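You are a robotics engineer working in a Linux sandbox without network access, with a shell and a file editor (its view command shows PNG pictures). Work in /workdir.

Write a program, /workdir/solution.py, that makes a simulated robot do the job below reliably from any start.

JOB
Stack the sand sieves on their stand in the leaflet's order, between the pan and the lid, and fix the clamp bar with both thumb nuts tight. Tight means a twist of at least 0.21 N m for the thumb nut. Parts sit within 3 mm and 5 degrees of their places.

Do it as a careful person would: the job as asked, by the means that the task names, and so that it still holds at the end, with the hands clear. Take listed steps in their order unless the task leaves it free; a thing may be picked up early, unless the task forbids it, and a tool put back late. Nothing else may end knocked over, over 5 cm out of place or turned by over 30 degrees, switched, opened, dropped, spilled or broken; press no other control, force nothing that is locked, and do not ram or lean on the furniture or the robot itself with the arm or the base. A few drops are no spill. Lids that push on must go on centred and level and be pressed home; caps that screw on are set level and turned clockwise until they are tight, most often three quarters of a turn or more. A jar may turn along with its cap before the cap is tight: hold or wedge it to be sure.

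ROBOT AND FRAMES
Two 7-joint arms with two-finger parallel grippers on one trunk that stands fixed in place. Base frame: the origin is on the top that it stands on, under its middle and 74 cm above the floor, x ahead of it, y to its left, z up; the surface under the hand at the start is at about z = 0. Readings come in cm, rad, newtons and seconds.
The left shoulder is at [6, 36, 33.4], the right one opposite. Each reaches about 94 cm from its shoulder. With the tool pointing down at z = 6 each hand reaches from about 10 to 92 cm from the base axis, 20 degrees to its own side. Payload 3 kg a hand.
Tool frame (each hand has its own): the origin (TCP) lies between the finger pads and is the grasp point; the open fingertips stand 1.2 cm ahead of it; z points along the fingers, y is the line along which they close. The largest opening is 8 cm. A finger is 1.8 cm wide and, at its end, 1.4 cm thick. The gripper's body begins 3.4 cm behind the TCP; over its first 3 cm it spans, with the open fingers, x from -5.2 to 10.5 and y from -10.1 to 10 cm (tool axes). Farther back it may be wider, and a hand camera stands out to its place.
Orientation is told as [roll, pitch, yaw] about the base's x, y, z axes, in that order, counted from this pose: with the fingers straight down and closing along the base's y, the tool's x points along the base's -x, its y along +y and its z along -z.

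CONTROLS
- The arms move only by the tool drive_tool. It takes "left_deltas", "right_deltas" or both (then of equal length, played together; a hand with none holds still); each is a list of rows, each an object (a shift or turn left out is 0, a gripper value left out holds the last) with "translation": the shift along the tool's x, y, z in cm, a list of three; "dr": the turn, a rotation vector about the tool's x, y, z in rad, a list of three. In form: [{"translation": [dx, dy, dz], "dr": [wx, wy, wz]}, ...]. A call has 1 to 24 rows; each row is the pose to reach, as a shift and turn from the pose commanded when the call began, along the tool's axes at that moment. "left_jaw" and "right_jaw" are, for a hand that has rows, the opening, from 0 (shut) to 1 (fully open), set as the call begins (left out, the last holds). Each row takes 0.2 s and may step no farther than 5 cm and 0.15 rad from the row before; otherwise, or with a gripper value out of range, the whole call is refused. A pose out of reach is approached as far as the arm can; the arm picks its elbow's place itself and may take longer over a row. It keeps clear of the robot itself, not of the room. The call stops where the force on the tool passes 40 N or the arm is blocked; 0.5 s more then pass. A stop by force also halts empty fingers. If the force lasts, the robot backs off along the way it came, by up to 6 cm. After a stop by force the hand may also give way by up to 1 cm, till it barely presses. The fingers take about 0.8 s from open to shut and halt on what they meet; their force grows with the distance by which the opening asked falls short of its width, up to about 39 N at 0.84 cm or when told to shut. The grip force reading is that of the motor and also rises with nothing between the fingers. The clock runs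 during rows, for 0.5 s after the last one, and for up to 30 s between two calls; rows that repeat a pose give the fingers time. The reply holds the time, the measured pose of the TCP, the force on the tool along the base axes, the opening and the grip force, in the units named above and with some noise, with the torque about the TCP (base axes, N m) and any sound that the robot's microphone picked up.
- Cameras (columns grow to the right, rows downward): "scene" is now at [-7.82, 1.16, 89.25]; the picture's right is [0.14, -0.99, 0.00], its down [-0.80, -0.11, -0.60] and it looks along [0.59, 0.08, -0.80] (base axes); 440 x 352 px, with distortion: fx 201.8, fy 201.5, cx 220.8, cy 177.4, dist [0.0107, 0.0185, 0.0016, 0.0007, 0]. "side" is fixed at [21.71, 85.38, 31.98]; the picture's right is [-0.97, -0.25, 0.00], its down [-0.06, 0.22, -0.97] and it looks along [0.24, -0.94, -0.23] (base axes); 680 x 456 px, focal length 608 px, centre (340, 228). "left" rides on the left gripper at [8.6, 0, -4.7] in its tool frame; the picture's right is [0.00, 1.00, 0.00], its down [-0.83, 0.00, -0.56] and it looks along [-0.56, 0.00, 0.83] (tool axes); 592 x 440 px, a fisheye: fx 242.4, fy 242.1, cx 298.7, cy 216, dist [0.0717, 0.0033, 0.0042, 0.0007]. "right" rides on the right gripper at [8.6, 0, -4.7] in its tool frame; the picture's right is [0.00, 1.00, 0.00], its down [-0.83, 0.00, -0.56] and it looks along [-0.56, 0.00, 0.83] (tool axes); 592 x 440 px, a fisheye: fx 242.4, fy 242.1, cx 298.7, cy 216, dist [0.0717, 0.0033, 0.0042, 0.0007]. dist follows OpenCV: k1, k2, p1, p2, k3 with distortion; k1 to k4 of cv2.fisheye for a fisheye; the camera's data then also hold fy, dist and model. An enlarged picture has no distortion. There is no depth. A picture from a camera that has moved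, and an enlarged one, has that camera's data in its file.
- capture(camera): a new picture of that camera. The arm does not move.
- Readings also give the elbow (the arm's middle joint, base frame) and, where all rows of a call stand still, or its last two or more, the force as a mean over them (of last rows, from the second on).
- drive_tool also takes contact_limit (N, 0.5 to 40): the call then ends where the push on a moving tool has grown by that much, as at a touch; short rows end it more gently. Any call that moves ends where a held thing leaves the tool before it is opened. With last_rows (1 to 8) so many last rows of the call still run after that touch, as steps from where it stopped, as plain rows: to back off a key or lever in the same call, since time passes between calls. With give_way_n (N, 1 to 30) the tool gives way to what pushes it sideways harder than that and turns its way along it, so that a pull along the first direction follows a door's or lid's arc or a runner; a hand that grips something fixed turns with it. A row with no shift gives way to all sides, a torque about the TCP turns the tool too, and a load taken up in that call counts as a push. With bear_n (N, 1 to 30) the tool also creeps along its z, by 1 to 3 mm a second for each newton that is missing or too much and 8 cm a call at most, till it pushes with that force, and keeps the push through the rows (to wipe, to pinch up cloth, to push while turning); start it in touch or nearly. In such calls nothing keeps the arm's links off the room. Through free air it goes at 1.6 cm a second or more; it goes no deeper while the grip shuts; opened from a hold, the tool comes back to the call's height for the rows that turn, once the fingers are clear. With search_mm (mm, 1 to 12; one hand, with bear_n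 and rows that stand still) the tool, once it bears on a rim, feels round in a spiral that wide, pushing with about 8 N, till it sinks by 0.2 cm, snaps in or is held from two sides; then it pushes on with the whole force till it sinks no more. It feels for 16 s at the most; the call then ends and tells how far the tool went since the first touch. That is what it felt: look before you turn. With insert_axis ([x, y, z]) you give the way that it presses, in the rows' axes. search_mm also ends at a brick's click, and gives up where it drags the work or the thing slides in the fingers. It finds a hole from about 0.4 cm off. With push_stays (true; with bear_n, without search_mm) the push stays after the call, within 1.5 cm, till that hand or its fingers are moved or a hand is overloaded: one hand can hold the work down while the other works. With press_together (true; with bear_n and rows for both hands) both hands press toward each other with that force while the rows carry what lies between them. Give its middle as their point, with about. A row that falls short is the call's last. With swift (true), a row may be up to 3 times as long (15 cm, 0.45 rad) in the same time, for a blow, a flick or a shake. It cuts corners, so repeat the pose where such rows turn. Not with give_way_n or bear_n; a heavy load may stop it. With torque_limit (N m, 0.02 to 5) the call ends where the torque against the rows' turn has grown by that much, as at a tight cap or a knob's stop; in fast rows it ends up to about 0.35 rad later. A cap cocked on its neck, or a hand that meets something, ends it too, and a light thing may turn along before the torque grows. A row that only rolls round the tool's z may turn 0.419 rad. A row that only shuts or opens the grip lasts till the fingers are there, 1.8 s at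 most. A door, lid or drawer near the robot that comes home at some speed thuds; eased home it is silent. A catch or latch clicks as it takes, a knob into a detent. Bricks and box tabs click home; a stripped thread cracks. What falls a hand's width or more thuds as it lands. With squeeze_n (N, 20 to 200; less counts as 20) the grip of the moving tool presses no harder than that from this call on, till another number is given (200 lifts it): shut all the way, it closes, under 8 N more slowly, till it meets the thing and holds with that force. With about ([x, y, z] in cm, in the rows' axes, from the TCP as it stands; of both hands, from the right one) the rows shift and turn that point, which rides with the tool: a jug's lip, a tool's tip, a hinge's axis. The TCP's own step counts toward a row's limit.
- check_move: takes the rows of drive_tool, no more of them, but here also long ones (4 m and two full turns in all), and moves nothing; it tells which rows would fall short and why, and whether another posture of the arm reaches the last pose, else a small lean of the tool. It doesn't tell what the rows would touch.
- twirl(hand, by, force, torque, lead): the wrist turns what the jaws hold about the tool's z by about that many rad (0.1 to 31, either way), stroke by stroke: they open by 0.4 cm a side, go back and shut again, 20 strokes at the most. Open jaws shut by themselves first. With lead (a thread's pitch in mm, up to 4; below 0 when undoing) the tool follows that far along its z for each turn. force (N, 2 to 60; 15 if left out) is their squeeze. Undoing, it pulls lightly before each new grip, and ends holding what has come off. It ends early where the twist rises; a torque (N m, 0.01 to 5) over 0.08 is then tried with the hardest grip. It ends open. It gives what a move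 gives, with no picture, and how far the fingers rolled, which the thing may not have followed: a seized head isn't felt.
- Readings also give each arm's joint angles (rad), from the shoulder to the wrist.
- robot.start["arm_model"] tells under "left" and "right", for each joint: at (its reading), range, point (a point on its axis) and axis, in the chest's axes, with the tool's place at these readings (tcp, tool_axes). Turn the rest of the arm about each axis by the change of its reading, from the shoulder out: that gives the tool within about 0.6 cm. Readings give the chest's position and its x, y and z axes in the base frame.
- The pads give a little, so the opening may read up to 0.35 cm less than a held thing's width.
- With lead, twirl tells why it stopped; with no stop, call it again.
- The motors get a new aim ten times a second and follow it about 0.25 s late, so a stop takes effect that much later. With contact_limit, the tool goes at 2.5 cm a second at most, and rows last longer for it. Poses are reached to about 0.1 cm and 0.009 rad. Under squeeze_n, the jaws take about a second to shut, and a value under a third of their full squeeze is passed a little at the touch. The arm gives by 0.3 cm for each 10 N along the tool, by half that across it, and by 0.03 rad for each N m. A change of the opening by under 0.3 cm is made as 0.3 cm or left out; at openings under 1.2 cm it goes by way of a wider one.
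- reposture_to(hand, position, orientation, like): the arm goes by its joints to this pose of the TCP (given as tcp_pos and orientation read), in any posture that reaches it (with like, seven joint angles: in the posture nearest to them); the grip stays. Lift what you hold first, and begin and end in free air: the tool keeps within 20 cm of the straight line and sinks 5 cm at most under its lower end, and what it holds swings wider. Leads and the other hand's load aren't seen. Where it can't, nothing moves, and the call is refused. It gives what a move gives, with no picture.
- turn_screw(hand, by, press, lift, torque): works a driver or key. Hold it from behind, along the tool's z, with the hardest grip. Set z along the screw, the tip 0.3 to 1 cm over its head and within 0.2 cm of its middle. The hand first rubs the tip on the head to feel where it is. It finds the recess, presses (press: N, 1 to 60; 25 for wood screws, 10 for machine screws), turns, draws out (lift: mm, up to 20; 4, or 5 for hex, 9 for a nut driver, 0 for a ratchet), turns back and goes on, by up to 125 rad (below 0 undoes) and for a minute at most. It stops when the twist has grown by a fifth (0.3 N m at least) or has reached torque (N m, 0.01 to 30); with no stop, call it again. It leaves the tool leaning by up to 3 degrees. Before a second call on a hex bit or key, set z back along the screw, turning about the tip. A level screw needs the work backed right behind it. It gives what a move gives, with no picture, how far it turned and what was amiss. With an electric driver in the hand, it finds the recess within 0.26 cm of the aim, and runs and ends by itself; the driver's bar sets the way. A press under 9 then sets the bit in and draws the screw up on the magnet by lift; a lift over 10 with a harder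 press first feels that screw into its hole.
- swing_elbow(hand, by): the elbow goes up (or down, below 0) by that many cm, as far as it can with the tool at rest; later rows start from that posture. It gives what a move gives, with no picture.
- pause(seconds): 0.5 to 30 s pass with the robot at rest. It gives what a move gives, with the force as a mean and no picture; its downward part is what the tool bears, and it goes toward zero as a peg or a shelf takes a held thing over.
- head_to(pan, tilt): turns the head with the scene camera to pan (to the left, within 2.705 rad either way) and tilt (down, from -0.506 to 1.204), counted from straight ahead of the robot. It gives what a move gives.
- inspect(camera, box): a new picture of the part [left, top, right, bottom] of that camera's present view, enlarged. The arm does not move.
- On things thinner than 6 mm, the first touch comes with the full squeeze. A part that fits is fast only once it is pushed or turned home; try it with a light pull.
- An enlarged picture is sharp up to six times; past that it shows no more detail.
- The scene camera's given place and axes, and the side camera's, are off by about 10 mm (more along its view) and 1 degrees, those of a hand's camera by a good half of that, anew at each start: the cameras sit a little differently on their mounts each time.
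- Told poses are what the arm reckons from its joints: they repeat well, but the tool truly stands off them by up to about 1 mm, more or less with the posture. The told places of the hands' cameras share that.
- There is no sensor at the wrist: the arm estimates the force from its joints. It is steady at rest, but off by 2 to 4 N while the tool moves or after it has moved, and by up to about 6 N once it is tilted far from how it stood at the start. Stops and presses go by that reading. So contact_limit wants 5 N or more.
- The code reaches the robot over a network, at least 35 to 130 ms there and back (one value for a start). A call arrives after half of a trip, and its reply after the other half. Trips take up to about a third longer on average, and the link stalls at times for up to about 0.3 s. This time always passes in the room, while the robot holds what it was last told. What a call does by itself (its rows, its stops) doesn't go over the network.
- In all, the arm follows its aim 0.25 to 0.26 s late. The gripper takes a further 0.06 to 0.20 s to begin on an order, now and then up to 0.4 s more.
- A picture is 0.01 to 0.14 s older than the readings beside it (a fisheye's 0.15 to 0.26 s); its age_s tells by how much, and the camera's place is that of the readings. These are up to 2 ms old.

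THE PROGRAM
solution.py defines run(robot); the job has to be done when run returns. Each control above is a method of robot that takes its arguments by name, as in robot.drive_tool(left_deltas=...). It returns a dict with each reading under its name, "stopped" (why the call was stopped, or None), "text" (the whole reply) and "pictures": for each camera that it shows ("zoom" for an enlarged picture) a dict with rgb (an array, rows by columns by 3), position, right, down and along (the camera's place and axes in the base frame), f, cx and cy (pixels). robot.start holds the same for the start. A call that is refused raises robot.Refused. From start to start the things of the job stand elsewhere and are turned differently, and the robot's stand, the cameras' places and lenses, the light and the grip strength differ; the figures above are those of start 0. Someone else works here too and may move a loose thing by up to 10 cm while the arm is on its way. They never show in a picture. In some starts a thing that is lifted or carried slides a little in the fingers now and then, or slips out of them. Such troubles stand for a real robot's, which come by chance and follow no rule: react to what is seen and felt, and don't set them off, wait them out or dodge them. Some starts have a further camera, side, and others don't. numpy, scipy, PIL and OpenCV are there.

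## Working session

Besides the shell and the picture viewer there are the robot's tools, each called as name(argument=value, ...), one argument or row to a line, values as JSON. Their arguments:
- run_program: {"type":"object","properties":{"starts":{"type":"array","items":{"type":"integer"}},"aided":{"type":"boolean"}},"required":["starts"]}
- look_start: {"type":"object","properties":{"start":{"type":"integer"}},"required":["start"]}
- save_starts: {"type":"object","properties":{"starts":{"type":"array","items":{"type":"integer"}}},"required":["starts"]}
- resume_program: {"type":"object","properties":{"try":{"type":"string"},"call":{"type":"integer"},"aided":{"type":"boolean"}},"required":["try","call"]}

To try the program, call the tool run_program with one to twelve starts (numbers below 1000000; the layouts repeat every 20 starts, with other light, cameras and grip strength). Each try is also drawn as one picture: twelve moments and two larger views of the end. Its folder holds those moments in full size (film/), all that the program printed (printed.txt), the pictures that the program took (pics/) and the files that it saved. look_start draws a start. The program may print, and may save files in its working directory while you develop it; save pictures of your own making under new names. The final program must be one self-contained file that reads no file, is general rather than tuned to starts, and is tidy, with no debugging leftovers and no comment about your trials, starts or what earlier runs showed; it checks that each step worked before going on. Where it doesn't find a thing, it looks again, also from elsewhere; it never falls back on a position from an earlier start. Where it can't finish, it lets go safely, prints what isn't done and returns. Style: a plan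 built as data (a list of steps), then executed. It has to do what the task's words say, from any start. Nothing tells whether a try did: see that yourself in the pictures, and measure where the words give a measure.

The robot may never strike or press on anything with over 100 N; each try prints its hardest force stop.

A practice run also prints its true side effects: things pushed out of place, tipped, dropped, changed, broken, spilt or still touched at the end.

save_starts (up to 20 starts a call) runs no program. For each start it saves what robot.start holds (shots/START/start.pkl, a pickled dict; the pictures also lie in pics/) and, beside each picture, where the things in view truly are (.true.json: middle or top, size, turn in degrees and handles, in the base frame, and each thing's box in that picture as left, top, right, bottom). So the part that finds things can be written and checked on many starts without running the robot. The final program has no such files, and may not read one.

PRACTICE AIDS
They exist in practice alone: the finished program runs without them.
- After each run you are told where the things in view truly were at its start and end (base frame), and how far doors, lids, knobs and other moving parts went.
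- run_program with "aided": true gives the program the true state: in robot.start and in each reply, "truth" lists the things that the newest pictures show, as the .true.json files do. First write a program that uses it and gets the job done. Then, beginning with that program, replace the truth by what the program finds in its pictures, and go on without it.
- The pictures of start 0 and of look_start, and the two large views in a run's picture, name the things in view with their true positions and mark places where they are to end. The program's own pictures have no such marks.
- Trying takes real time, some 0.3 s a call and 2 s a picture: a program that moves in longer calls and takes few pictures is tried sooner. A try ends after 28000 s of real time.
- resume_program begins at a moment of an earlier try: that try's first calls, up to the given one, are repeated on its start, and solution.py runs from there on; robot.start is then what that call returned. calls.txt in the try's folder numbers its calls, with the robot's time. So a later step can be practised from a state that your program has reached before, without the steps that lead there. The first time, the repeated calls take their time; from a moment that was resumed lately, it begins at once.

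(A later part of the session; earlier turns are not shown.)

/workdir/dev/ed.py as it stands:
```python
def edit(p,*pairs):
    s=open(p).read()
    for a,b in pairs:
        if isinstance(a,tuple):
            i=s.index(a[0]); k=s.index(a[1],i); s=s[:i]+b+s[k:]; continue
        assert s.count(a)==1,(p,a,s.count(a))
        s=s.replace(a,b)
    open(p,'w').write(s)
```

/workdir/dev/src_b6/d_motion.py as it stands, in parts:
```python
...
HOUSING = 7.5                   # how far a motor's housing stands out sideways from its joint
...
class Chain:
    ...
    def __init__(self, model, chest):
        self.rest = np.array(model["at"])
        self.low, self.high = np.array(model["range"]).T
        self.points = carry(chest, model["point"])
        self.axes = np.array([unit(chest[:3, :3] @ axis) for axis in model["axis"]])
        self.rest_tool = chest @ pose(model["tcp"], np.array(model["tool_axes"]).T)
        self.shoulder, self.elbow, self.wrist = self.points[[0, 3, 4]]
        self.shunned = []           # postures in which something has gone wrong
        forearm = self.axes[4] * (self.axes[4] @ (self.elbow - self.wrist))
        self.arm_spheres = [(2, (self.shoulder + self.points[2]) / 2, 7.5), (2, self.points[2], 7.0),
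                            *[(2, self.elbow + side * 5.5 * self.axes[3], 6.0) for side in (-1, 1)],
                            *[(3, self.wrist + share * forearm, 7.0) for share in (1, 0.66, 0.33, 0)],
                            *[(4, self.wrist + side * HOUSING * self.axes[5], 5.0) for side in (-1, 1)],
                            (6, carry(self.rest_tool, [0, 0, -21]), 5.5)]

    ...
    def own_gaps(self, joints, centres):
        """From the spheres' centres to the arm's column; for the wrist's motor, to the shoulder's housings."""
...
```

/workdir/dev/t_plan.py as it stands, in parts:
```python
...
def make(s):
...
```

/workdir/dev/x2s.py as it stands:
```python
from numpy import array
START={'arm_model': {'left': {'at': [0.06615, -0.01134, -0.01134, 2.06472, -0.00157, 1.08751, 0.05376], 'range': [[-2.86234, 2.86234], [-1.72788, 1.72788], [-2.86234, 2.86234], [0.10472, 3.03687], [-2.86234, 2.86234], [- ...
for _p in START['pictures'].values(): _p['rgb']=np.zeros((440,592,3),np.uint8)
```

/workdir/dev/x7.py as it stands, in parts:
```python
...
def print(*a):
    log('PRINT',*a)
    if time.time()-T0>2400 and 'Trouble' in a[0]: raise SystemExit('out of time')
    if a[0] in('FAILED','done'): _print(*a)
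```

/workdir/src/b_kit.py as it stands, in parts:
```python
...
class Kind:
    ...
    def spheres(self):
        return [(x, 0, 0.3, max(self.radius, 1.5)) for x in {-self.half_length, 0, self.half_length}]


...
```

```bash
cd /workdir; for s in 19 29; do grep -B26 -m1 'PRINT.*no clear route' runs/038_start$s/log.txt | grep reposture | sed -E "s/'orientation.*'like'//; s/ F\[.*g[0-9.]+ / /; s/ o\[[^]]*\]//; s/reposture_to .'hand': //; s/'position': //" | cut -c1-170 | head -9; done
```

```text
1566 556 'right', [31.14, 3.12, 25.35], : [-0.19, 0.08, 1.12, 2.2, 0.15, 1.23, 0.18]} -> t872.6 p[31.18, 3.09, 25.31] q[-0.16  0.07  1.09  2.2   0.16  1.23  0.17] []
1568 557 'right', [29.79, 6.13, 26.4], : [-0.47, 0.21, 1.57, 2.21, -0.24, 1.15, 0.81]} -> t874.2 p[29.89, 6.13, 26.36] q[-0.46  0.19  1.55  2.21 -0.21  1.15  0.79] []
1570 558 'right', [24.5, 7.23, 30.0], : [-0.76, 0.48, 2.0, 2.35, -0.5, 1.06, 1.69]} -> t876.2 p[24.53, 7.23, 29.97] q[-0.76  0.48  2.    2.35 -0.5   1.06  1.69] []
1580 562 'right', [33.98, -3.17, 24.85], : [-0.98, 0.28, 1.97, 2.38, -0.52, 1.19, 1.67]} -> t882.5 p[33.97, -3.13, 24.8] q[-0.94  0.29  1.94  2.37 -0.53  1.2   1.67] []
1581 563 'right', [37.08, -10.48, 14.7], : [-1.13, 0.26, 1.77, 2.69, -0.72, 0.59, 1.34]} -> t884.1 p[36.99, -10.41, 14.7] q[-1.12  0.27  1.76  2.69 -0.74  0.6   1.35] []
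1581 563 'right', [32.15, -19.32, 7.7], : [-1.12, 0.36, 1.39, 2.89, -1.12, 0.4, 0.99]} REFUSED it found no way there; nothing moved
1582 564 'right', [35.71, -15.55, 10.92], : [-1.12, 0.32, 1.57, 2.79, -0.93, 0.5, 1.17]} -> t885.3 p[35.64, -15.49, 10.89] q[-1.13  0.3   1.58  2.8  -0.92  0.48  1.16] []
1582 564 'right', [32.15, -19.32, 7.7], : [-1.12, 0.36, 1.39, 2.89, -1.12, 0.4, 0.99]} REFUSED it found no way there; nothing moved
1583 565 'right', [34.16, -17.59, 9.23], : [-1.13, 0.33, 1.48, 2.84, -1.02, 0.44, 1.08]} -> t886.3 p[34.13, -17.59, 9.2] q[-1.12  0.31  1.48  2.85 -0.99  0.42  1.06] []
1358 506 'right', [36.72, -40.78, 7.7], : [1.27, -0.44, -1.75, 2.88, -1.2, 0.47, -0.73]} REFUSED it found no way there; nothing moved
1359 507 'right', [45.06, -29.83, 20.23], : [0.88, -0.36, -0.77, 2.75, -0.57, 0.63, -0.85]} -> t742.2 p[45.07, -29.85, 20.23] q[ 0.85 -0.35 -0.73  2.75 -0.54  0.62 -0.88]
1359 507 'right', [36.72, -40.78, 7.7], : [1.27, -0.44, -1.75, 2.88, -1.2, 0.47, -0.73]} REFUSED it found no way there; nothing moved
1360 508 'right', [42.7, -37.02, 14.61], : [1.06, -0.39, -1.24, 2.82, -0.87, 0.54, -0.8]} -> t743.7 p[42.67, -37.01, 14.58] q[ 1.02 -0.36 -1.2   2.82 -0.83  0.52 -0.83] [
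1361 508 'right', [36.72, -40.78, 7.7], : [1.27, -0.44, -1.75, 2.88, -1.2, 0.47, -0.73]} REFUSED it found no way there; nothing moved
1361 509 'right', [40.21, -39.4, 11.33], : [1.15, -0.4, -1.47, 2.85, -1.02, 0.49, -0.78]} -> t744.9 p[40.23, -39.42, 11.31] q[ 1.14 -0.37 -1.46  2.85 -0.98  0.47 -0.8 ] [
1362 509 'right', [36.72, -40.78, 7.7], : [1.27, -0.44, -1.75, 2.88, -1.2, 0.47, -0.73]} REFUSED it found no way there; nothing moved
1362 509 'right', [36.72, -40.78, 7.7], : [1.27, -0.44, -1.75, 2.88, -1.2, 0.47, -0.73]} REFUSED it found no way there; nothing moved
1362 509 'right', [38.65, -40.27, 9.61], : [1.2, -0.41, -1.6, 2.87, -1.09, 0.47, -0.76]} REFUSED it found no way there; nothing moved
```

```bash
cd /workdir; cat > dev/t_c3.py <<'E'
import sys; sys.path.insert(0,'dev')
from t_plan import *
j=make(19); c=j.right.chain; l=j.left.chain
print(c.axes.round(2),l.axes.round(2),c.rest,l.rest,c.low,c.high,l.low,l.high,sep='\n')
for q in([-1.12,0.36,1.39,2.89,-1.12,0.4,0.99],[1.27,-0.44,-1.75,2.88,-1.2,0.47,-0.73],[0.11,0.15,-0.92,2.93,-2.37,-0.17,-0.18]):
    q=np.array(q)
    for ch in(c,l):
        C,R=ch.spheres(q); print((ch.own_gaps(q,C)-R)[6:18])
E
python3 dev/t_c3.py
```

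```text
[[ 0.    0.    1.  ]
 [-0.32  0.95  0.  ]
 [ 0.18  0.06  0.98]
 [-0.41  0.91  0.02]
 [ 0.78  0.36 -0.51]
 [-0.42  0.91  0.  ]
 [ 0.    0.   -1.  ]]
[[ 0.    0.   -1.  ]
 [ 0.06  1.    0.  ]
 [ 0.38 -0.02 -0.93]
 [ 0.09  1.    0.01]
 [-0.82  0.07  0.56]
 [ 0.08  1.    0.  ]
 [-0.   -0.    1.  ]]
[ 0.32  0.19  0.1   1.92 -0.02  1.03  0.43]
[ 0.06 -0.39  0.03  2.56  0.01  0.97  0.08]
[-2.86 -1.73 -2.86  0.1  -2.86 -0.58 -3.65]
[2.86 1.73 2.86 3.04 2.86 3.12 2.08]
[-2.86 -1.73 -2.86  0.1  -2.86 -0.58 -3.65]
[2.86 1.73 2.86 3.04 2.86 3.12 2.08]
[10.75  9.57 10.95   inf 16.62 18.41 18.56 19.12 20.09 21.41 11.6  14.58]
[10.75  9.56 -1.38   inf 16.61 21.41 20.08 19.12 18.55 18.4  11.59 14.57]
[10.81  9.89 11.39   inf 16.58 26.21 22.61 19.01 15.42 11.82 20.82 20.19]
[10.8   9.88 -1.35   inf 16.57 11.81 15.4  19.   22.6  26.2  20.8  20.18]
[ 9.64  7.91 11.23   inf  3.84 12.29  9.21  6.31  3.7   1.56 13.5  11.02]
[ 9.63  7.91 -0.16   inf  3.83  1.56  3.7   6.3   9.2  12.29 13.49 11.02]
```

```bash
cd /workdir/dev; python3 - <<'E'
from ed import edit
edit('/workdir/src/d_motion.py',
("""        forearm = self.axes[4] * (self.axes[4] @ (self.elbow - self.wrist))
""","""        forearm = self.axes[4] * (self.axes[4] @ (self.elbow - self.wrist))
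        motor = -HOUSING * self.axes[5] * np.sign(self.shoulder[1])     # the arms mirror each other
"""),
("""                            *[(4, self.wrist + side * HOUSING * self.axes[5], 5.0) for side in (-1, 1)],
""","""                            (4, self.wrist + motor, 5.0), (4, self.wrist - motor, 5.0),
"""))
E
cd ..; python3 dev/t_c3.py | tail -6;  (OMP_NUM_THREADS=1 python3 dev/t_plan.py 0 2 4 6 8 10 12 14 16 18 > /tmp/p1.txt 2>&1 &  OMP_NUM_THREADS=1 python3 dev/t_plan.py 1 3 5 7 9 11 13 15 17 19 > /tmp/p2.txt 2>&1; wait); cat /tmp/p1.txt /tmp/p2.txt | cut -c1-190 | sed -E 's/walls.*st1//; s/cal111111//g; s/look11111//g; s/panR bluL greL yelL purL redL lidR claR/ok/'
```

```text
[10.75  9.57 -1.39   inf 16.62 18.41 18.56 19.12 20.09 21.41 11.6  14.58]
[10.75  9.56 -1.38   inf 16.61 21.41 20.08 19.12 18.55 18.4  11.59 14.57]
[10.81  9.89 -1.34   inf 16.58 26.21 22.61 19.01 15.42 11.82 20.82 20.19]
[10.8   9.88 -1.35   inf 16.57 11.81 15.4  19.   22.6  26.2  20.8  20.18]
[ 9.64  7.91 -0.15   inf  3.84 12.29  9.21  6.31  3.7   1.56 13.5  11.02]
[ 9.63  7.91 -0.16   inf  3.83  1.56  3.7   6.3   9.2  12.29 13.49 11.02]
0      ok thuR2.6 thuR2.5 wallgap 4.3 38s
2      ok thuR3.0 thuR3.4 wallgap 4.3 32s
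4      ok thuR2.9 thuR2.8 wallgap 5.1 33s
6      ok thuR3.4 thuR2.6 wallgap 4.7 33s
8      ok thuL3.4 thuR2.8 wallgap 3.3 30s
10      ok thuR3.1 thuR2.6 wallgap 3.9 36s
12      ok thuR3.3 thuR3.1 wallgap 4.8 30s
14      ok thuR3.2 thuR3.4 wallgap 3.3 31s
16   look11101   ok thuR3.1 thuR2.9 wallgap 6.9 31s
18      ok thuR3.5 thuR3.9 wallgap 4.7 28s
1  cal101111 look11101   ok thuL4.3 thuR2.5 wallgap 5.5 38s
3     look11101 ok thuR2.7 thuR3.1 wallgap 3.9 36s
5      ok thuR3.0 thuR2.8 wallgap 5.4 33s
7    cal101111 look11101 ok thuR4.4 thuR3.8 wallgap 5.6 31s
9   look11101   ok thuR2.5 thuR2.4 wallgap 9.3 31s
11      ok thuR2.5 thuR2.5 wallgap 4.6 34s
13  cal101111    ok thuL2.8 thuR2.4 wallgap 4.8 35s
15      ok thuR2.6 thuR2.6 wallgap 4.8 33s
17      ok thuR3.1 thuR2.9 wallgap 5.0 31s
19    cal101111  ok thuL3.4 thuR2.7 wallgap 4.0 32s
```

```bash
cd /workdir && wc -l src/*.py && cat dev/build.sh && cat src/a_base.py src/b_kit.py
```

```text
   98 src/a_base.py
  121 src/b_kit.py
  472 src/c_vision.py
  202 src/d_motion.py
  167 src/e_arm.py
  735 src/f_job.py
   51 src/g_plan.py
 1846 total
#!/bin/bash
cd /workdir; cat src/*.py "$@" > solution.py; python3 -m py_compile solution.py && wc -l solution.py
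"""Stacks the sand sieves in the leaflet's order and clamps them with the bar and both thumb nuts.

Lengths are in cm, angles in rad and forces in N. Poses are 4 x 4 matrices in the base frame.
A part's own frame has its origin in the middle of its top, with z up.
"""
from contextlib import suppress
from dataclasses import dataclass, replace
from itertools import product

import cv2
import numpy as np
from scipy.spatial.transform import Rotation

# ---------------------------------------------------------------- poses

UP = np.array([0.0, 0.0, 1.0])
FINGERS_DOWN = np.diag([-1.0, 1.0, -1.0])


class Trouble(Exception):
    """A step did not work out; the text tells what was seen or felt."""


class NoRoute(Trouble):
    """An arm can't get to a posture."""


def unit(vector):
    return np.asarray(vector, float) / np.linalg.norm(vector)


def wrap(angle, period=2 * np.pi):
    return (angle + period / 2) % period - period / 2


def turn(rotation_vector):
    return cv2.Rodrigues(np.asarray(rotation_vector, float))[0]


def turn_between(first, second):
    """The rotation vector from one pose to another, in the first one's axes."""
    return Rotation.from_matrix(first[:3, :3].T @ second[:3, :3]).as_rotvec()


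def pose(position=(0, 0, 0), axes=np.eye(3)):
    matrix = np.eye(4)
    matrix[:3, :3], matrix[:3, 3] = axes, position
    return matrix


def level(position, yaw=0.0):
    return pose(position, turn(UP * yaw))


def downward(position, heading, lean=0.0):
    """The tool pointing down, with its camera standing out towards the heading; a lean raises the camera."""
    return pose(position, turn(UP * (heading + np.pi)) @ FINGERS_DOWN @ turn([0, lean, 0]))


def swivel_of(in_hand):
    """The lean of the tool at which a part between its pads is upright."""
    return np.arctan2(in_hand[0, 2], -in_hand[2, 2])


def shifted(matrix, shift):
    return pose(matrix[:3, 3] + shift, matrix[:3, :3])


def at_height(matrix, z):
    return shifted(matrix, UP * (z - matrix[2, 3]))


def overturned(matrix, thickness):
    """The pose of a thing turned upside down in the same place."""
    return matrix @ pose(-UP * thickness, FINGERS_DOWN)


def carry(matrix, points):
    return np.asarray(points, float) @ matrix[:3, :3].T + matrix[:3, 3]


def yaw_of(matrix):
    return np.arctan2(matrix[1, 0], matrix[0, 0])


def tilt_of(matrix):
    return np.arccos(np.clip(matrix[2, 2], -1, 1))


def apart(first, second):
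    """The horizontal distance between two poses."""
    return np.linalg.norm(first[:2, 3] - second[:2, 3])


def bearing(angle):
    return np.array([np.cos(angle), np.sin(angle), 0.0])


# ---------------------------------------------------------------- the kit

ROD_OFFSET, ROD_RADIUS, ROD_SHOULDER, STUD_TOP = 6.0, 0.7, 16.8, 19.2
STAND_TOP = 2.0
STAND_BORDER = [(x, y, 0) for x in np.linspace(-6.5, 6.5, 6) for y in (-3.2, 3.2)]     # 2 cm within its foot's edge
BAR_THICKNESS, BAR_END_GRIP = 1.0, 4.8
THREAD_PITCH = 0.125
LEAFLET_HALF, LEAFLET_TOP, LEAFLET_LEAN = 21.0, 26.5, np.radians(30)
LEAFLET_SIEVE_CELLS = [(5, 23.0), (15, 23.0), (-15, 14.2), (-5, 14.2), (5, 14.2)]
LABEL_HALF_ANGLE = 0.47
HUES = {"red": 0, "yellow": 48, "green": 138, "blue": 224, "purple": 274}
GREY = (0.33, 0.34, 0.33)
ON_FACE, ROUND_WALL, UP_WALL = range(3)     # how an edge runs; one round a wall shows from outside only


def circle(radius, z=0.0, x=0.0, count=48, bright=1, course=ON_FACE):
    """Edge points as rows of place, outward normal, contrast and course.

    The contrast is 1 where it is brighter within and -1 where it is darker; it lies between where that varies.
    """
    outward = np.array([bearing(a) for a in np.arange(count) * 2 * np.pi / count])
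    return np.c_[outward * radius + [x, 0, z], outward, np.tile([bright, course], (count, 1))]


def tangents(edges):
    return np.where(edges[:, [7]] == UP_WALL, UP, np.cross(UP, edges[:, 3:6]))


def oblong(half_x, y_low, y_high, z=0.0, bright=1):
    long_sides = [[x, y, z, 0, side, 0, bright, ON_FACE] for x in np.linspace(-half_x, half_x, 26)[1:-1]
                  for y, side in ((y_low, -1), (y_high, 1))]
    ends = [[side * half_x, y, z, side, 0, 0, bright, ON_FACE] for y in np.linspace(y_low, y_high, 8)[1:-1]
            for side in (-1, 1)]
    return np.array(long_sides + ends, float)


def drum(radius, top, bottom, bevel=0.06):
    """The outer edges of a bevelled cylinder, as they show from close by."""
    return np.vstack([circle(radius - bevel, top, bright=0)]
                     + [circle(radius, z, bright=0, course=ROUND_WALL) for z in (top - bevel, bottom + bevel)])


def rim(outer, inner, z=0.0):
    return np.vstack([circle(outer, z), circle(inner, z, bright=-1)])


RING = rim(3.2, 2.8, 2.68)
STAND_EDGES = np.vstack([RING, oblong(4.5, -4.6, -3.4, STAND_TOP)]
                        + [circle(0.9, 2.4, side * ROD_OFFSET, 24) for side in (-1, 1)])
STUD_EDGES = circle(0.3, count=32, bright=0)


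@dataclass(eq=False)
class Kind:
    name: str
    edges: np.ndarray           # by which it is found
    fine_edges: np.ndarray      # by which it is measured
    tint: tuple                 # weights of red, green and blue under which the edges stand out
    lying_top: float            # the height of its top as it lies on a board
    rise: float                 # what it adds to the stack's height
    radius: float
    grip_width: float
    grip_depth: float           # of the TCP under the part's top
    profile: list               # the corners of its section, as radius and height, from the top down
    colour: str = None
    half_length: float = 0.0    # of the middle line of a long part

    def height(self):
        return -min(z for _, z in self.profile)

    def spheres(self):
        return [(x, 0, 0.3, max(self.radius, 1.5)) for x in {-self.half_length, 0, self.half_length}]


def cup(name, tint, lying_top, wall, rise, grip_depth, foot=(), colour=None):
    fine_edges = np.vstack([drum(2.75, 0, -wall), circle(2.42, bright=-1)])
    profile = [(0, 0.25 - wall), (2.44, 0.25 - wall), (2.44, 0), (2.74, -0.04), (2.75, 0.02 - wall), *foot, (0, -wall)]
    return Kind(name, rim(2.72, 2.42), fine_edges, tint, lying_top, rise, 2.75, 5.5, grip_depth, profile, colour)


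SIEVE_TINTS = {"blue": (-0.45, -0.05, 0.9), "green": (-0.5, 0.9, -0.1), "yellow": (0.5, 0.55, -0.75),
               "purple": (0.3, -0.65, 0.75), "red": (0.95, -0.35, -0.3)}
SPIGOT = [(2.55, -2.06), (2.41, -2.08), (2.28, -2.65), (2.13, -2.65), (2.12, -2.06)]
SIEVES = {colour: cup(f"{colour} sieve", tint, 3.5, 2.0, 2.0, 0.45, SPIGOT, colour)
          for colour, tint in SIEVE_TINTS.items()}
PAN = cup("pan", GREY, 3.3, 2.4, 2.45, 0.2)
LID = Kind("lid", np.vstack([circle(2.72, -1.88, count=72, bright=0.7), circle(0.985, -0.22, count=24, bright=-1)]),
           np.vstack([drum(2.75, -1.8, -2.2), circle(0.9, -0.03, bright=-1)]), GREY, 3.7, 2.2, 2.75, 2.0, 0.2,
           [(0, 0), (0.99, -0.18), (0.99, -1.8), (2.74, -1.9), (2.75, -2.16), (2.4, -2.17), (2.27, -2.8), (0, -2.8)])
BAR_EDGES = np.vstack([oblong(7.58, -1.18, 1.18, bright=0)]
                      + [circle(0.48, 0, side * ROD_OFFSET, 28, -1) for side in (-1, 1)])
BAR = Kind("clamp bar", BAR_EDGES, BAR_EDGES, GREY, 2.9, 1.3, 1.2, 2.4, -0.1, [(1.2, 0), (1.2, -1.3)], half_length=6.6)
NUT = Kind("thumb nut", np.vstack([circle(1.44, count=40), circle(0.43, count=20, bright=-1)]),
           np.vstack([drum(1.44, 0, -1.03, 0.05), circle(0.43, bright=-1)]), (0.7, 0.3, -0.7), 2.5, 1.6, 1.45, 2.85, 0.0,
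           [(0.43, 0), (1.43, 0), (1.43, -1), (0.82, -1.03), (0.82, -1.6), (0.43, -1.6)], "yellow")


@dataclass(eq=False)
class Part:
    kind: Kind
    pose: np.ndarray
    label_seen: bool = False    # then the pose's y axis passes through a sieve's labels
    tumbled: bool = False       # it does not lie upright, and is taken by its waist
    in_hand: np.ndarray = None  # its pose in the tool's frame while it is held
    views: tuple = ()           # in which it was found tumbled

    def width(self):
        return 2 * self.kind.radius if self.tumbled else self.kind.grip_width

    def waist(self):
        """The middle of its widest wall."""
        return carry(self.pose, UP * np.mean([z for r, z in self.kind.profile if r > self.kind.radius - 0.05]))

    def lowest(self):
        return self.pose[2, 3] + min(z * self.pose[2, 2] - r * np.sin(tilt_of(self.pose)) for r, z in self.kind.profile)

    def outline(self):
        """Points along its middle line; the part lies within its radius of them."""
        return carry(self.pose, [[x, 0, 0] for x in np.linspace(-1, 1, 9) * self.kind.half_length])
```

```bash
cd /workdir && cat src/c_vision.py
```

```text
# ---------------------------------------------------------------- seeing

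DISTINCT = 3.5
WIDE_REACHES, FINE_REACHES = (0.5, 0.35, 0.25, 0.15, 0.1, 0.08), (0.12, 0.08, 0.06, 0.06)
ATTITUDES = [turn(UP * 2.39996 * k) @ turn([0, np.arccos(1 - k / 150), 0]) for k in range(301)]    # upright to upside down


class View:
    """A picture with its camera. The mount corrects the camera's told place (3) and axes (3)."""

    def __init__(self, picture, mount=np.zeros(6)):
        left, _, right = np.linalg.svd(np.array([picture["right"], picture["down"], picture["along"]]).T)
        self.told = pose(picture["position"], left @ right)
        self.focal = np.array([picture["f"], picture.get("fy", picture["f"])])
        self.centre = np.array([picture["cx"], picture["cy"]])
        self.fisheye = picture["dist"] if picture.get("model") == "fisheye" else None
        self.image = cv2.GaussianBlur(picture["rgb"].astype(np.float32), (0, 0), 0.7)
        self.size = np.array(self.image.shape[1::-1])
        self.camera = None
        self.remount(mount)

    def remount(self, mount):
        self.camera = self.told @ pose(mount[:3], turn(mount[3:]))
        return self

    def project(self, points):
        ray = (points - self.camera[:3, 3]) @ self.camera[:3, :3]
        if self.fisheye is None:
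            return ray[..., :2] / np.maximum(ray[..., 2:], 0.1) * self.focal + self.centre
        side = np.hypot(ray[..., 0], ray[..., 1]) + 1e-9
        angle = np.arctan2(side, ray[..., 2])
        bent = angle * np.polyval([*self.fisheye[::-1], 1], angle ** 2)
        return ray[..., :2] * (bent / side)[..., None] * self.focal + self.centre

    def shows(self, pixels, border=3):
        inside = np.all((pixels > border) & (pixels < self.size - border), -1)
        if self.fisheye is not None:
            inside &= np.linalg.norm((pixels - self.centre) / self.focal, axis=-1) < 1.15
        return inside

    def sample(self, pixels):
        pixels = np.atleast_2d(np.clip(pixels, -9, 9999) - 0.5).astype(np.float32)
        grid = pixels if pixels.ndim == 3 else pixels[None]
        colours = cv2.remap(self.image, grid, None, cv2.INTER_LINEAR, borderMode=cv2.BORDER_REPLICATE)
        return colours.reshape(*pixels.shape[:-1], 3)

    def colours(self, points):
        return self.sample(self.project(points))

    def from_above(self, middle, half, z, cell):
        """The level plane at z as a picture (x down the rows, y along them), and what of it is in view."""
        steps = np.arange(-round(half / cell), round(half / cell) + 1) * cell
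        x, y = np.meshgrid(middle[0] + steps, middle[1] + steps, indexing="ij")
        pixels = self.project(np.dstack([x, y, np.full_like(x, z)]))
        return self.sample(pixels), self.shows(pixels), np.dstack([x, y])


def hue_and_saturation(colours):
    hsv = cv2.cvtColor(np.float32(colours).reshape(1, -1, 3) / 255, cv2.COLOR_RGB2HSV)
    return hsv[0, :, 0].reshape(np.shape(colours)[:-1]), hsv[0, :, 1].reshape(np.shape(colours)[:-1])


def hue_shares(colours, vivid):
    """For each of the named hues, the share of the colours that are vivid and nearest to it."""
    hue, saturation = hue_and_saturation(colours)
    nearest = np.argmin([np.abs(wrap(hue - named, 360)) for named in HUES.values()], 0)
    return {name: np.mean((nearest == number) & (saturation > vivid)) for number, name in enumerate(HUES)}


def hiding(posts):
    """A test for which points a view can't see for upright cylinders, each given as (x, y, radius, bottom, top)."""
    def hidden(view, points):
        sight = view.camera[:3, 3] - points
        behind = np.zeros(len(points), bool)
        for x, y, radius, bottom, top in posts:
            nearest = np.sum(([x, y] - points[:, :2]) * sight[:, :2], 1) / np.sum(sight[:, :2] ** 2, 1)
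            low, high = (np.clip((z - points[:, 2]) / sight[:, 2], 0, 1) for z in (bottom, top))
            passing = points[:, :2] + np.clip(nearest, low, high)[:, None] * sight[:, :2]
            behind |= (np.linalg.norm(passing - [x, y], axis=1) < radius) & (high > 0)
        return behind

    return hidden


class EdgeTrace:
    """The edges that a picture shows within reach of where a model expects them."""

    def __init__(self, view, edges, place, tint, reach, hidden=None):
        points, normals = carry(place, edges[:, :3]), edges[:, 3:6] @ place[:3, :3].T
        pixels = view.project(points)
        along = view.project(points + 0.01 * tangents(edges) @ place[:3, :3].T) - pixels
        across = np.c_[along[:, 1], -along[:, 0]] / (np.linalg.norm(along, axis=1)[:, None] + 1e-12)
        across *= np.sign(np.sum((view.project(points + 0.01 * normals) - pixels) * across, 1))[:, None]
        self.scale = np.median(np.linalg.norm(along, axis=1)) / 0.01
        span = int(np.clip(reach * self.scale, 2, 60))
        offsets = np.arange(-max(span, 14) - 1.5, max(span, 14) + 1.6, 0.5)
        colours = view.sample(pixels[:, None] + offsets[None, :, None] * across[:, None])
        profile, change, offsets = colours @ np.float32(tint), colours[:, :-2] - colours[:, 2:], offsets[1:-1]
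        drop = np.where(np.abs(edges[:, [6]]) < 1, np.abs(change).max(2), change @ np.float32(tint) * edges[:, [6]])
        peaks = (drop[:, 1:-1] >= drop[:, :-2]) & (drop[:, 1:-1] > drop[:, 2:]) & (np.abs(offsets[1:-1]) <= span + 0.5)
        best = np.argmax(peaks * drop[:, 1:-1] * np.exp(-(offsets[1:-1] / span) ** 2), 1) + 1
        before, peak, after = (drop[np.arange(len(best)), best + k] for k in (-1, 0, 1))
        between = np.clip(0.5 * (before - after) / np.minimum(before - 2 * peak + after, -1e-6), -1, 1)
        facing = (np.sum(normals * (view.camera[:3, 3] - points), 1) > 0) | (edges[:, 7] != ROUND_WALL)
        expected = facing & view.shows(pixels, span) & (True if hidden is None else ~hidden(view, points))
        found = expected & (peak > 0.8 + 0.015 * np.abs(profile).mean(1)) & peaks.any(1) & (np.abs(offsets[best]) <= span + 1)
        self.wanted = max(expected.sum(), min(0.5 * facing.sum(), 55))
        self.distinct = (peak > DISTINCT * np.median(np.abs(drop), 1))[found]
        self.view, self.points, self.across = view, edges[found, :3], across[found]
        self.pixels = (pixels + (offsets[best] + between / 2)[:, None] * across)[found]

    def misses(self, place):
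        """How far the model's edges lie off the picture's, in pixels."""
        return np.sum((self.view.project(carry(place, self.points)) - self.pixels) * self.across, 1)

    def agreement(self, place):
        """The share of the model's edges that lie on edges which stand out from the grain round them."""
        return np.sum(self.distinct & (np.abs(self.misses(place)) < max(0.7, 0.035 * self.scale))) / self.wanted


def settle(misses, values, spread, tolerance):
    """Robust least squares, drawn to zero values with the given spreads."""
    for _ in range(4):
        now = misses(values)
        slopes = np.array([(misses(values + 1e-5 * e) - now) / 1e-5 for e in np.eye(len(values))]).T
        weights = 1 / (tolerance ** 2 + now ** 2)
        normal = slopes.T @ (slopes * weights[:, None]) + np.diag(spread ** -2.0)
        values = values - np.linalg.solve(normal, slopes.T @ (weights * now) + values / spread ** 2)
    return values


def nudged(place, change):
    return pose(place[:3, 3] + change[:3], turn(change[3:]) @ place[:3, :3])


def fit_views(sights, tint, guess, spread, reaches, hidden=None, axes=np.eye(3)):
    """The pose at which edges match their views, given as (view, edges), and the share of them that does.

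    spread tells how far the pose may differ from the guess, along and about the axes.
    """
    def moved(change):
        return nudged(guess, np.r_[axes @ change[:3], axes @ change[3:]])

    def misses(change):
        return np.concatenate([trace.misses(moved(change)) for trace in traces])

    spread, change = np.maximum(spread, 1e-5), np.zeros(6)
    for reach in reaches:
        traces = [EdgeTrace(view, edges, moved(change), tint, reach, hidden) for view, edges in sights]
        change = settle(misses, change, spread, max(0.5, 0.2 * reach * traces[0].scale))
    return moved(change), np.mean([trace.agreement(moved(change)) for trace in traces])


def fit(view, edges, *how):
    return fit_views([(view, edges)], *how)


def spot(view, edges, tint, middle, half, z, yaws=(0.0,), count=1, cell=0.1):
    """The best matches of a level model with its origin at z, in a square: (score, pose), best first."""
    edges = edges[edges[:, 6] != 0]
    margin = int(np.linalg.norm(edges[:, :2], axis=1).max() / cell) + 2
    scores = 0
    for height in np.unique(edges[:, 2]):
        colours, shown, places = view.from_above(middle, half + margin * cell, z + height, cell)
        shade = cv2.GaussianBlur(colours @ np.float32(tint), (0, 0), 0.8)
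        slopes = np.array(np.gradient(shade))
        slopes *= shown / (np.hypot(*slopes) + 0.7 + 0.025 * colours.mean(2))
        layer = []
        for yaw in yaws:
            rows, turned = edges[edges[:, 2] == height], turn(UP * yaw)[:2, :2].T
            kernel = np.zeros((2 * margin + 1, 2 * margin + 1, 2), np.float32)
            cells = np.round(rows[:, :2] @ turned / cell).astype(int) + margin
            np.add.at(kernel, tuple(cells.T), -rows[:, [6]] * rows[:, 3:5] @ turned)
            layer.append(sum(cv2.filter2D(np.float32(slopes[k]), -1, kernel[..., k]) for k in (0, 1)))
        scores = scores + np.array(layer)[:, margin:-margin, margin:-margin] / len(edges)
    best, places = scores.max(0), places[margin:-margin, margin:-margin]
    matches = []
    for _ in range(count):
        i, j = np.unravel_index(best.argmax(), best.shape)
        matches.append((best[i, j], level([*places[i, j], z], yaws[scores[:, i, j].argmax()])))
        best[np.linalg.norm(places - places[i, j], axis=2) < 2.0] = -1
    return matches


def looks_like(view, kind, place, vivid=0.3):
    """Whether the colours at a pose are those of this kind of part. Glare may pale a level face, so walls count too."""
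    def colours(*rings):
        return view.colours(carry(place, np.vstack([circle(*ring)[:, :3] for ring in rings])))

    def median(*ring):
        return np.median(colours(ring), 0)

    if kind is BAR:
        face = view.colours(carry(place, oblong(5, -0.6, 0.6)[:, :3]))
        return np.mean((np.ptp(face, axis=1) < 12 + 0.15 * face.max(1)) & (face.max(1) < 170)) > 0.5
    facing = unit(view.camera[:3, 3] - place[:3, 3]) @ place[:3, 2]
    if kind is LID and facing > 0.3:
        disc = median(2.3, -1.85)
        return hue_and_saturation(disc)[1] < 0.4 and median(0.5, -0.3).mean() < 0.65 * disc.mean()
    if kind is LID:
        return hue_and_saturation(median(2.6, -2.1))[1] < 0.3
    if kind is PAN and facing > 0.6:
        return max(hue_shares(colours((2.57,), (2.35,)), 0.4).values()) < 0.2
    if kind is PAN:
        return hue_and_saturation(median(2.57))[1] < 0.4
    rings = [(0.95, -0.3)] if kind is NUT else [(2.57, -0.3), (2.42, -0.9), (2.75, -0.9)]
    return hue_shares(colours(*rings), vivid)[kind.colour] > 0.3


def shows_pad(view, place):
    """Whether the clamp bar's red pad is on the face that is seen."""
    return hue_shares(view.colours(carry(place, circle(0.5, BAR.rise - BAR_THICKNESS)[:, :3])), 0.5)["red"] > 0.5


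def candidates(view, kind, middle, half, z, count):
    """Poses in a square where a part of this kind may lie, the likeliest first."""
    yaws = np.radians(np.arange(0, 180, 2)) if kind is BAR else (0.0,)
    matches = spot(view, kind.edges, kind.tint, middle, half, z, yaws, count, 0.1 if half < 8 else 0.15)
    return [place for score, place in matches if score > 0.12]


def hiding_part(kind, place, posts):
    knob = [(*place[:2, 3], 0.85, place[2, 3] - 2, place[2, 3] - 0.5)] if kind is LID else []
    return hiding([*posts, *knob])


def find_part(view, kind, guess, half, posts=()):
    """The pose of a part that lies within so many cm of the guess, or None."""
    spread = np.array([0.5, 0.5, 0.5, 0.04, 0.04, 0.05 if kind is BAR else 0])
    guesses, fits = [guess], []
    for place in candidates(view, kind, guess[:2, 3], half, guess[2, 3], 3):
        yaw = wrap(yaw_of(place) - yaw_of(guess), np.pi) if kind is BAR else 0
        guesses.append(level(place[:3, 3], yaw_of(guess) + yaw))
    for place in guesses:
        hidden = hiding_part(kind, place, posts)
        rough = fit(view, kind.edges, kind.tint, place, spread, WIDE_REACHES, hidden)[0]
        fits += [fit(view, kind.fine_edges, kind.tint, rough, spread, FINE_REACHES, hidden),
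                 fit(view, kind.fine_edges, kind.tint, place, spread, WIDE_REACHES, hidden)]
    least = 0.65 if kind is BAR and half > 1 else 0.45
    fits = [(place, agreement) for place, agreement in fits
            if agreement > least and abs((place - guess)[2, 3]) < 1.2 and looks_like(view, kind, place)]
    say('  find', kind.name, '%.2f' % max([a for _, a in fits] + [0]))
    return max(fits, key=lambda match: match[1], default=[None])[0]


def find_held(view, kind, tool, in_hand, posts):
    """The pose of a part between the pads, where it may have slid or swivelled, or None."""
    spread = np.array([0.5, 0.1, 0.5, 0.003, 0.1, 0.01 if kind is BAR else 0])

    def match(x, z, pitch, reaches):
        guess = tool @ pose([x, 0, z], turn([0, pitch, 0])) @ in_hand
        return fit(view, kind.fine_edges, kind.tint, guess, spread, reaches, hiding_part(kind, guess, posts), tool[:3, :3])

    place, agreement = match(0, 0, 0, FINE_REACHES)
    if agreement < 0.7:
        slides = product((-0.6, -0.3, 0, 0.3, 0.6), (0, 0.3, 0.6, 0.9), (-0.15, 0, 0.15))
        slid = max((match(*slide, (0.25, *FINE_REACHES)) for slide in slides), key=lambda m: m[1])
        place, agreement = slid if slid[1] > agreement + 0.08 else (place, agreement)
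    say('  held', kind.name, '%.2f' % agreement)
    return place if agreement > 0.35 else None


def shown_edges(view, kind, place):
    """The edges of a round part in any attitude, but for those that it hides from the view itself."""
    eye, spacing = carry(np.linalg.inv(place), view.camera[:3, 3]), kind.radius / 8
    rows = [circle(radius, z, count=int(2 * np.pi * radius / spacing), bright=0) for radius, z in kind.profile if radius]
    for upper, lower in zip(kind.profile, kind.profile[1:]):
        wall = np.linspace(upper, lower, max(0, int((upper[1] - lower[1]) / spacing)) + 2)[1:-1]
        for (radius, z), side in product(wall[wall[:, 0] < np.hypot(*eye[:2])], (-1, 1)):
            outward = bearing(np.arctan2(eye[1], eye[0]) + side * np.arccos(radius / np.hypot(*eye[:2])))
            rows.append([*(radius * outward + z * UP), *outward, 0, UP_WALL])
    edges = np.vstack(rows)
    section = cv2.fillPoly(np.zeros((300, 300), np.uint8), [np.int32(np.array(kind.profile) * [50, -50] + 100)], 1)
    rays = edges[:, None, :3] + np.arange(0.05, 6, 0.1)[:, None] * (eye - edges[:, None, :3]) / np.linalg.norm(eye)
    cells = np.clip(np.int32([100.5 - 50 * rays[..., 2], 101.5 + 50 * np.hypot(rays[..., 0], rays[..., 1])]), 0, 299)
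    return edges[~cv2.erode(section, np.ones((3, 3)))[tuple(cells)].any(1)]


def centred(kind, middle, attitude):
    return pose(middle, ATTITUDES[attitude]) @ pose(UP * kind.height() / 2)


def spot_tumbled(view, kind, middle, half):
    """How well a round part matches in each attitude and at each place in a level square, and those places."""
    def doubled(directions):
        """Directions at twice their angles, so that an edge is the same whichever side is the brighter."""
        return np.float32(np.stack([directions[0] ** 2 - directions[1] ** 2, 2 * directions[0] * directions[1]], -1))

    cell, margin, eye = kind.radius / 18, 36, view.camera[:3, 3]
    colours, shown, places = view.from_above(middle, half + margin * cell, middle[2], cell)
    slopes = np.array(np.gradient(cv2.GaussianBlur(colours, (0, 0), 0.7), axis=(0, 1)))
    weights = shown / (np.sum(slopes ** 2, (0, 3)) + 3 * (0.7 + 0.025 * colours.mean(2)) ** 2)
    grain, scores = np.float32(doubled(slopes).sum(2) * weights[..., None]), []
    for attitude in range(len(ATTITUDES)):
        place = centred(kind, middle, attitude)
        edges = shown_edges(view, kind, place)
        sights = [carry(place, edges[:, :3] + step * tangents(edges)) - eye for step in (0, 0.01)]
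        here, further = ((eye - middle + sight * (middle - eye)[2] / sight[:, [2]])[:, :2].T for sight in sights)
        kernel = np.zeros((2 * margin + 1, 2 * margin + 1, 2), np.float32)
        np.add.at(kernel, tuple(np.clip(np.round(here / cell).astype(int) + margin, 0, 2 * margin)),
                  -doubled(further - here) / np.hypot(*(further - here))[:, None])
        kernel = cv2.GaussianBlur(kernel, (0, 0), 0.8)
        scores.append(cv2.matchTemplate(grain, kernel / np.linalg.norm(kernel), cv2.TM_CCORR).ravel())
    places = places[margin:-margin, margin:-margin].reshape(-1, 2)
    return np.array(scores), np.c_[places, np.full(len(places), middle[2])]


def tumbled_candidates(view, kind, middle):
    """Poses round a place where a round part may lie in any attitude, the likeliest first."""
    matches = []
    for x, y in product(range(-21, 22, 14), repeat=2):
        scores, places = spot_tumbled(view, kind, np.array([middle[0] + x, middle[1] + y, 0.5 + 0.6 * kind.radius]), 7)
        for _ in range(5):
            attitude, number = np.unravel_index(scores.argmax(), scores.shape)
            place = centred(kind, places[number], attitude)
            matches.append((scores.max() * sum(int(looks_like(view, kind, place, vivid)) for vivid in (0.15, 0.6)), place))
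            scores[:, np.linalg.norm(places - places[number], axis=1) < kind.radius] = 0
    return [place for score, place in sorted(matches, key=lambda match: -match[0]) if score > 9]


def fit_tumbled(views, kind, place, posts):
    """The pose of a round part near a guess, the share of its edges that match, and a score among such poses."""
    hidden = hiding(posts)
    for reaches in ((0.2, 0.15, 0.12), (0.12, 0.1, 0.1)):
        sights = [(view, shown_edges(view, kind, place)) for view in views]
        place = fit_views(sights, kind.tint, place, np.repeat([0.3, 0.1], 3), reaches, hidden)[0]
    share = np.mean([fit(*sight, kind.tint, place, np.repeat([0.1, 0.01], 3), (0.08, 0.06), hidden)[1] for sight in sights])
    return place, share, (share - 0.3) * sum(len(edges) for _, edges in sights)


def polish_tumbled(views, kind, place, posts):
    """Like fit_tumbled, for a guess that may be a cm off."""
    for step in (0.6, 0.3):
        match = max((fit_tumbled(views, kind, shifted(place, shift), posts)
                     for shift in product((0, -step, step), repeat=3)), key=lambda other: other[1])
        place = match[0]
    return match


def find_tumbled(views, kind, guess, half, posts):
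    """The pose of a round part in any attitude within so many cm of the guess, or None."""
    middle = carry(guess, -UP * kind.height() / 2)
    scores, places = zip(*[spot_tumbled(view, kind, middle, half) for view in views])
    ranks, fits = np.argsort(-sum(score.max(1) for score in scores)), []
    for attitude in [0, len(ranks) - 1, *ranks[ranks < len(ranks) / 2][:8], *ranks[ranks > len(ranks) / 2][:8]]:
        sightings = [(view.camera[:3, 3], places[0][score[attitude].argmax()]) for view, score in zip(views, scores)]
        fits.append(fit_tumbled(views, kind, centred(kind, crossing(sightings, middle[2]), attitude), posts))
    place, share, _ = max(fits, key=lambda match: match[2])
    if len(views) > 1:
        place, share, _ = max((polish_tumbled(views, kind, guess, posts) for guess in (place, overturned(place, kind.height()))),
                              key=lambda match: match[2])
    say('  tumbled', kind.name, len(views), '%.2f' % share, place[:3, 3], '%.0f' % np.degrees(tilt_of(place)))
    like = any(looks_like(view, kind, place) for view in views)
    return place if like and share > (0.45 if len(views) > 1 else 0.35) else None


def rod_posts(stand):
    return [(*carry(stand, [side * ROD_OFFSET, 0, 0])[:2], ROD_RADIUS + 0.08, 0, STUD_TOP) for side in (-1, 1)]


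def fit_stand(view, guess, posts, rise, reaches):
    return fit(view, STAND_EDGES, GREY, guess, np.array([0.5, 0.5, rise, 0, 0, 0.05]), reaches,
               hiding([*posts, *rod_posts(guess)]))


def find_stand(view, middle, half, stack_top=0.0):
    """The stand's pose (x along its rods) and the share of its edges that match."""
    def contrast(place):
        sides = [view.colours(carry(place, STAND_EDGES[:, :3] + k * STAND_EDGES[:, 3:6] * STAND_EDGES[:, [6]]))
                 for k in (-0.15, 0.15)]
        return np.tanh(np.log((sides[0].sum(1) + 9) / (sides[1].sum(1) + 9))).mean()

    fits = []
    for _, ring in spot(view, RING[:48] if stack_top else RING, GREY, middle, half, 0.0, count=4, cell=0.12):
        stack = [(*ring[:2, 3], 2.8, 0, stack_top)] if stack_top else []
        ring = fit(view, RING, GREY, ring, np.array([0.5, 0.5, 0.01 if stack else 1, 0, 0, 0]), WIDE_REACHES, hiding(stack))[0]
        guess = max((level(ring[:3, 3], yaw) for yaw in np.radians(np.arange(0, 360, 2))), key=contrast)
        fits += [fit_stand(view, guess @ level((0, 0, 0), half_turn), stack, 0.5, WIDE_REACHES[1:]) for half_turn in (0, np.pi)]
    return max(fits, key=lambda match: match[1])


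def find_stud(view, guess):
    """The middle of a stud's top near the guess and at its height, or None."""
    steps = np.arange(-4, 5) * 0.15
    fits = [fit(view, STUD_EDGES, GREY, level(guess + [x, y, 0]), np.array([0.3, 0.3, 0, 0, 0, 0]), FINE_REACHES)
            for x, y in product(steps, steps)]
    place, agreement = max(fits, key=lambda match: match[1])
    return place[:3, 3] if agreement > 0.72 else None


def crossing(sightings, height):
    """The point nearest to lines of sight, each given as (camera, point), that lies at about that height."""
    normal, pull = np.diag([0, 0, 0.02]), UP * 0.02 * height
    for camera, point in sightings:
        across = np.eye(3) - np.outer(unit(point - camera), unit(point - camera))
        normal, pull = normal + across, pull + across @ point
    return np.linalg.solve(normal, pull)


def label_heading(view, place):
    """Where a sieve's two labels face (to within a half turn), and whether an end of one was in view."""
    towards = view.camera[:3, 3] - place[:3, 3]
    facing = np.arctan2(towards[1], towards[0])
    angles = facing + np.radians(np.arange(-56, 56.1, 0.5))
    wall = np.array([[place[:3, 3] + 2.76 * bearing(a) - UP * depth for a in angles]
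                     for depth in np.linspace(0.6, 1.3, 8)])
    white = view.colours(wall).min(2).max(0)
    paper = np.log(10 + cv2.morphologyEx(white, cv2.MORPH_CLOSE, np.ones(21)).ravel())      # without the print
    steps = np.convolve(paper, np.r_[np.ones(7), 0, -np.ones(7)] / 7, "valid")
    headings = np.radians(np.arange(0, 180, 0.5))
    scores = sum(-side * np.interp(wrap(headings + side * LABEL_HALF_ANGLE - facing, np.pi), angles[7:-7] - facing,
                                   steps, 0, 0) for side in (-1, 1))
    seen = scores.max() > 0.4 and np.hypot(*towards[:2]) > PAN.radius + 0.2 * towards[2]
    return (headings[scores.argmax()] if seen else facing + np.pi / 2), seen


def warmth(colours):
    """High for the table's wood, low for paper and walls."""
    return (colours[..., 0] - colours[..., 2]) / (colours.sum(-1) + 30)


def table_reach(view, outward, least):
    """How far the table reaches in a direction, told by where its colour ends; the least where that doesn't show."""
    out, along = np.meshgrid(np.arange(least - 1, 100, 0.5), np.arange(-20, 20.1, 1), indexing="ij")
    sideways = np.cross(UP, outward)
    pixels = view.project(out[..., None] * outward + (along + view.camera[:3, 3] @ sideways)[..., None] * sideways)
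    warm, shown = warmth(view.sample(pixels)), view.shows(pixels)
    steps = np.sort((warm[:-4] - warm[4:]) * (shown[:-4] & shown[4:]), 1)[:, 13:].mean(1)
    return out[2 + steps.argmax(), 0] if steps.max() > 0.03 else least


def find_leaflet(view):
    """The middle of the leaflet's lower edge, with x pointing behind it, and how it stands out from the table."""
    cell, reach = 0.25, 100
    colours, shown, places = view.from_above((55, 0), 55, 0.2, cell)
    paper, wood = np.percentile(warmth(colours)[shown], [25, 90])
    warm = np.float32(np.clip((warmth(colours) - paper) / (wood - paper), 0, 1))
    x, y = (np.mgrid[-reach:reach + 1, -reach:reach + 1] * cell)

    def mean(image, region):
        return cv2.filter2D(image, -1, np.float32(region / region.sum()), borderType=cv2.BORDER_CONSTANT)

    best = (None, -1.0)
    for yaw in np.radians(np.arange(-30, 30.1, 1)):
        behind, aside = x * np.cos(yaw) + y * np.sin(yaw), y * np.cos(yaw) - x * np.sin(yaw)
        strip, within = np.abs(behind - 0.4) < 0.4, np.abs(aside) < LEAFLET_HALF
        ends = [mean(warm, strip & (np.abs(side * aside - LEAFLET_HALF - 1) < 1))
                - mean(warm, strip & (np.abs(side * aside - LEAFLET_HALF + 1) < 1)) for side in (-1, 1)]
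        front = mean(warm, within & (np.abs(behind + 0.4) < 0.4)) - mean(warm, within & strip)
        scores = (3 * np.min([front, *ends], 0) + front + sum(ends)) / 6 * (mean(np.float32(shown), strip) > 0.99)
        if scores.max() > best[1]:
            best = (level([*places[np.unravel_index(scores.argmax(), scores.shape)], 0], yaw), scores.max())
    return best


def on_leaflet(leaflet, to_right, upward):
    return carry(leaflet, np.stack([upward * np.sin(LEAFLET_LEAN), -to_right, upward * np.cos(LEAFLET_LEAN)], -1))


def read_leaflet(view, leaflet):
    """The sieves' colours in the order of the leaflet's steps, or None where they can't be made out."""
    page = view.colours(on_leaflet(leaflet, *np.mgrid[-17:17:0.5, 12:25:0.5])).reshape(-1, 3)
    paper = np.median(page[page.sum(1) > np.median(page.sum(1))], 0)
    order, patch = [], np.mgrid[-2:2.01:0.1, -1.6:1.61:0.1]
    for to_right, upward in LEAFLET_SIEVE_CELLS:
        drawing = view.colours(on_leaflet(leaflet, to_right + patch[0], upward + patch[1]))
        shares = hue_shares(drawing * paper.mean() / paper, 0.3)
        order.append(max(shares, key=shares.get))
        if shares[order[-1]] < max(0.12, 0.6 * sum(shares.values())):
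            return None
    return order if len(set(order)) == len(SIEVES) else None
```

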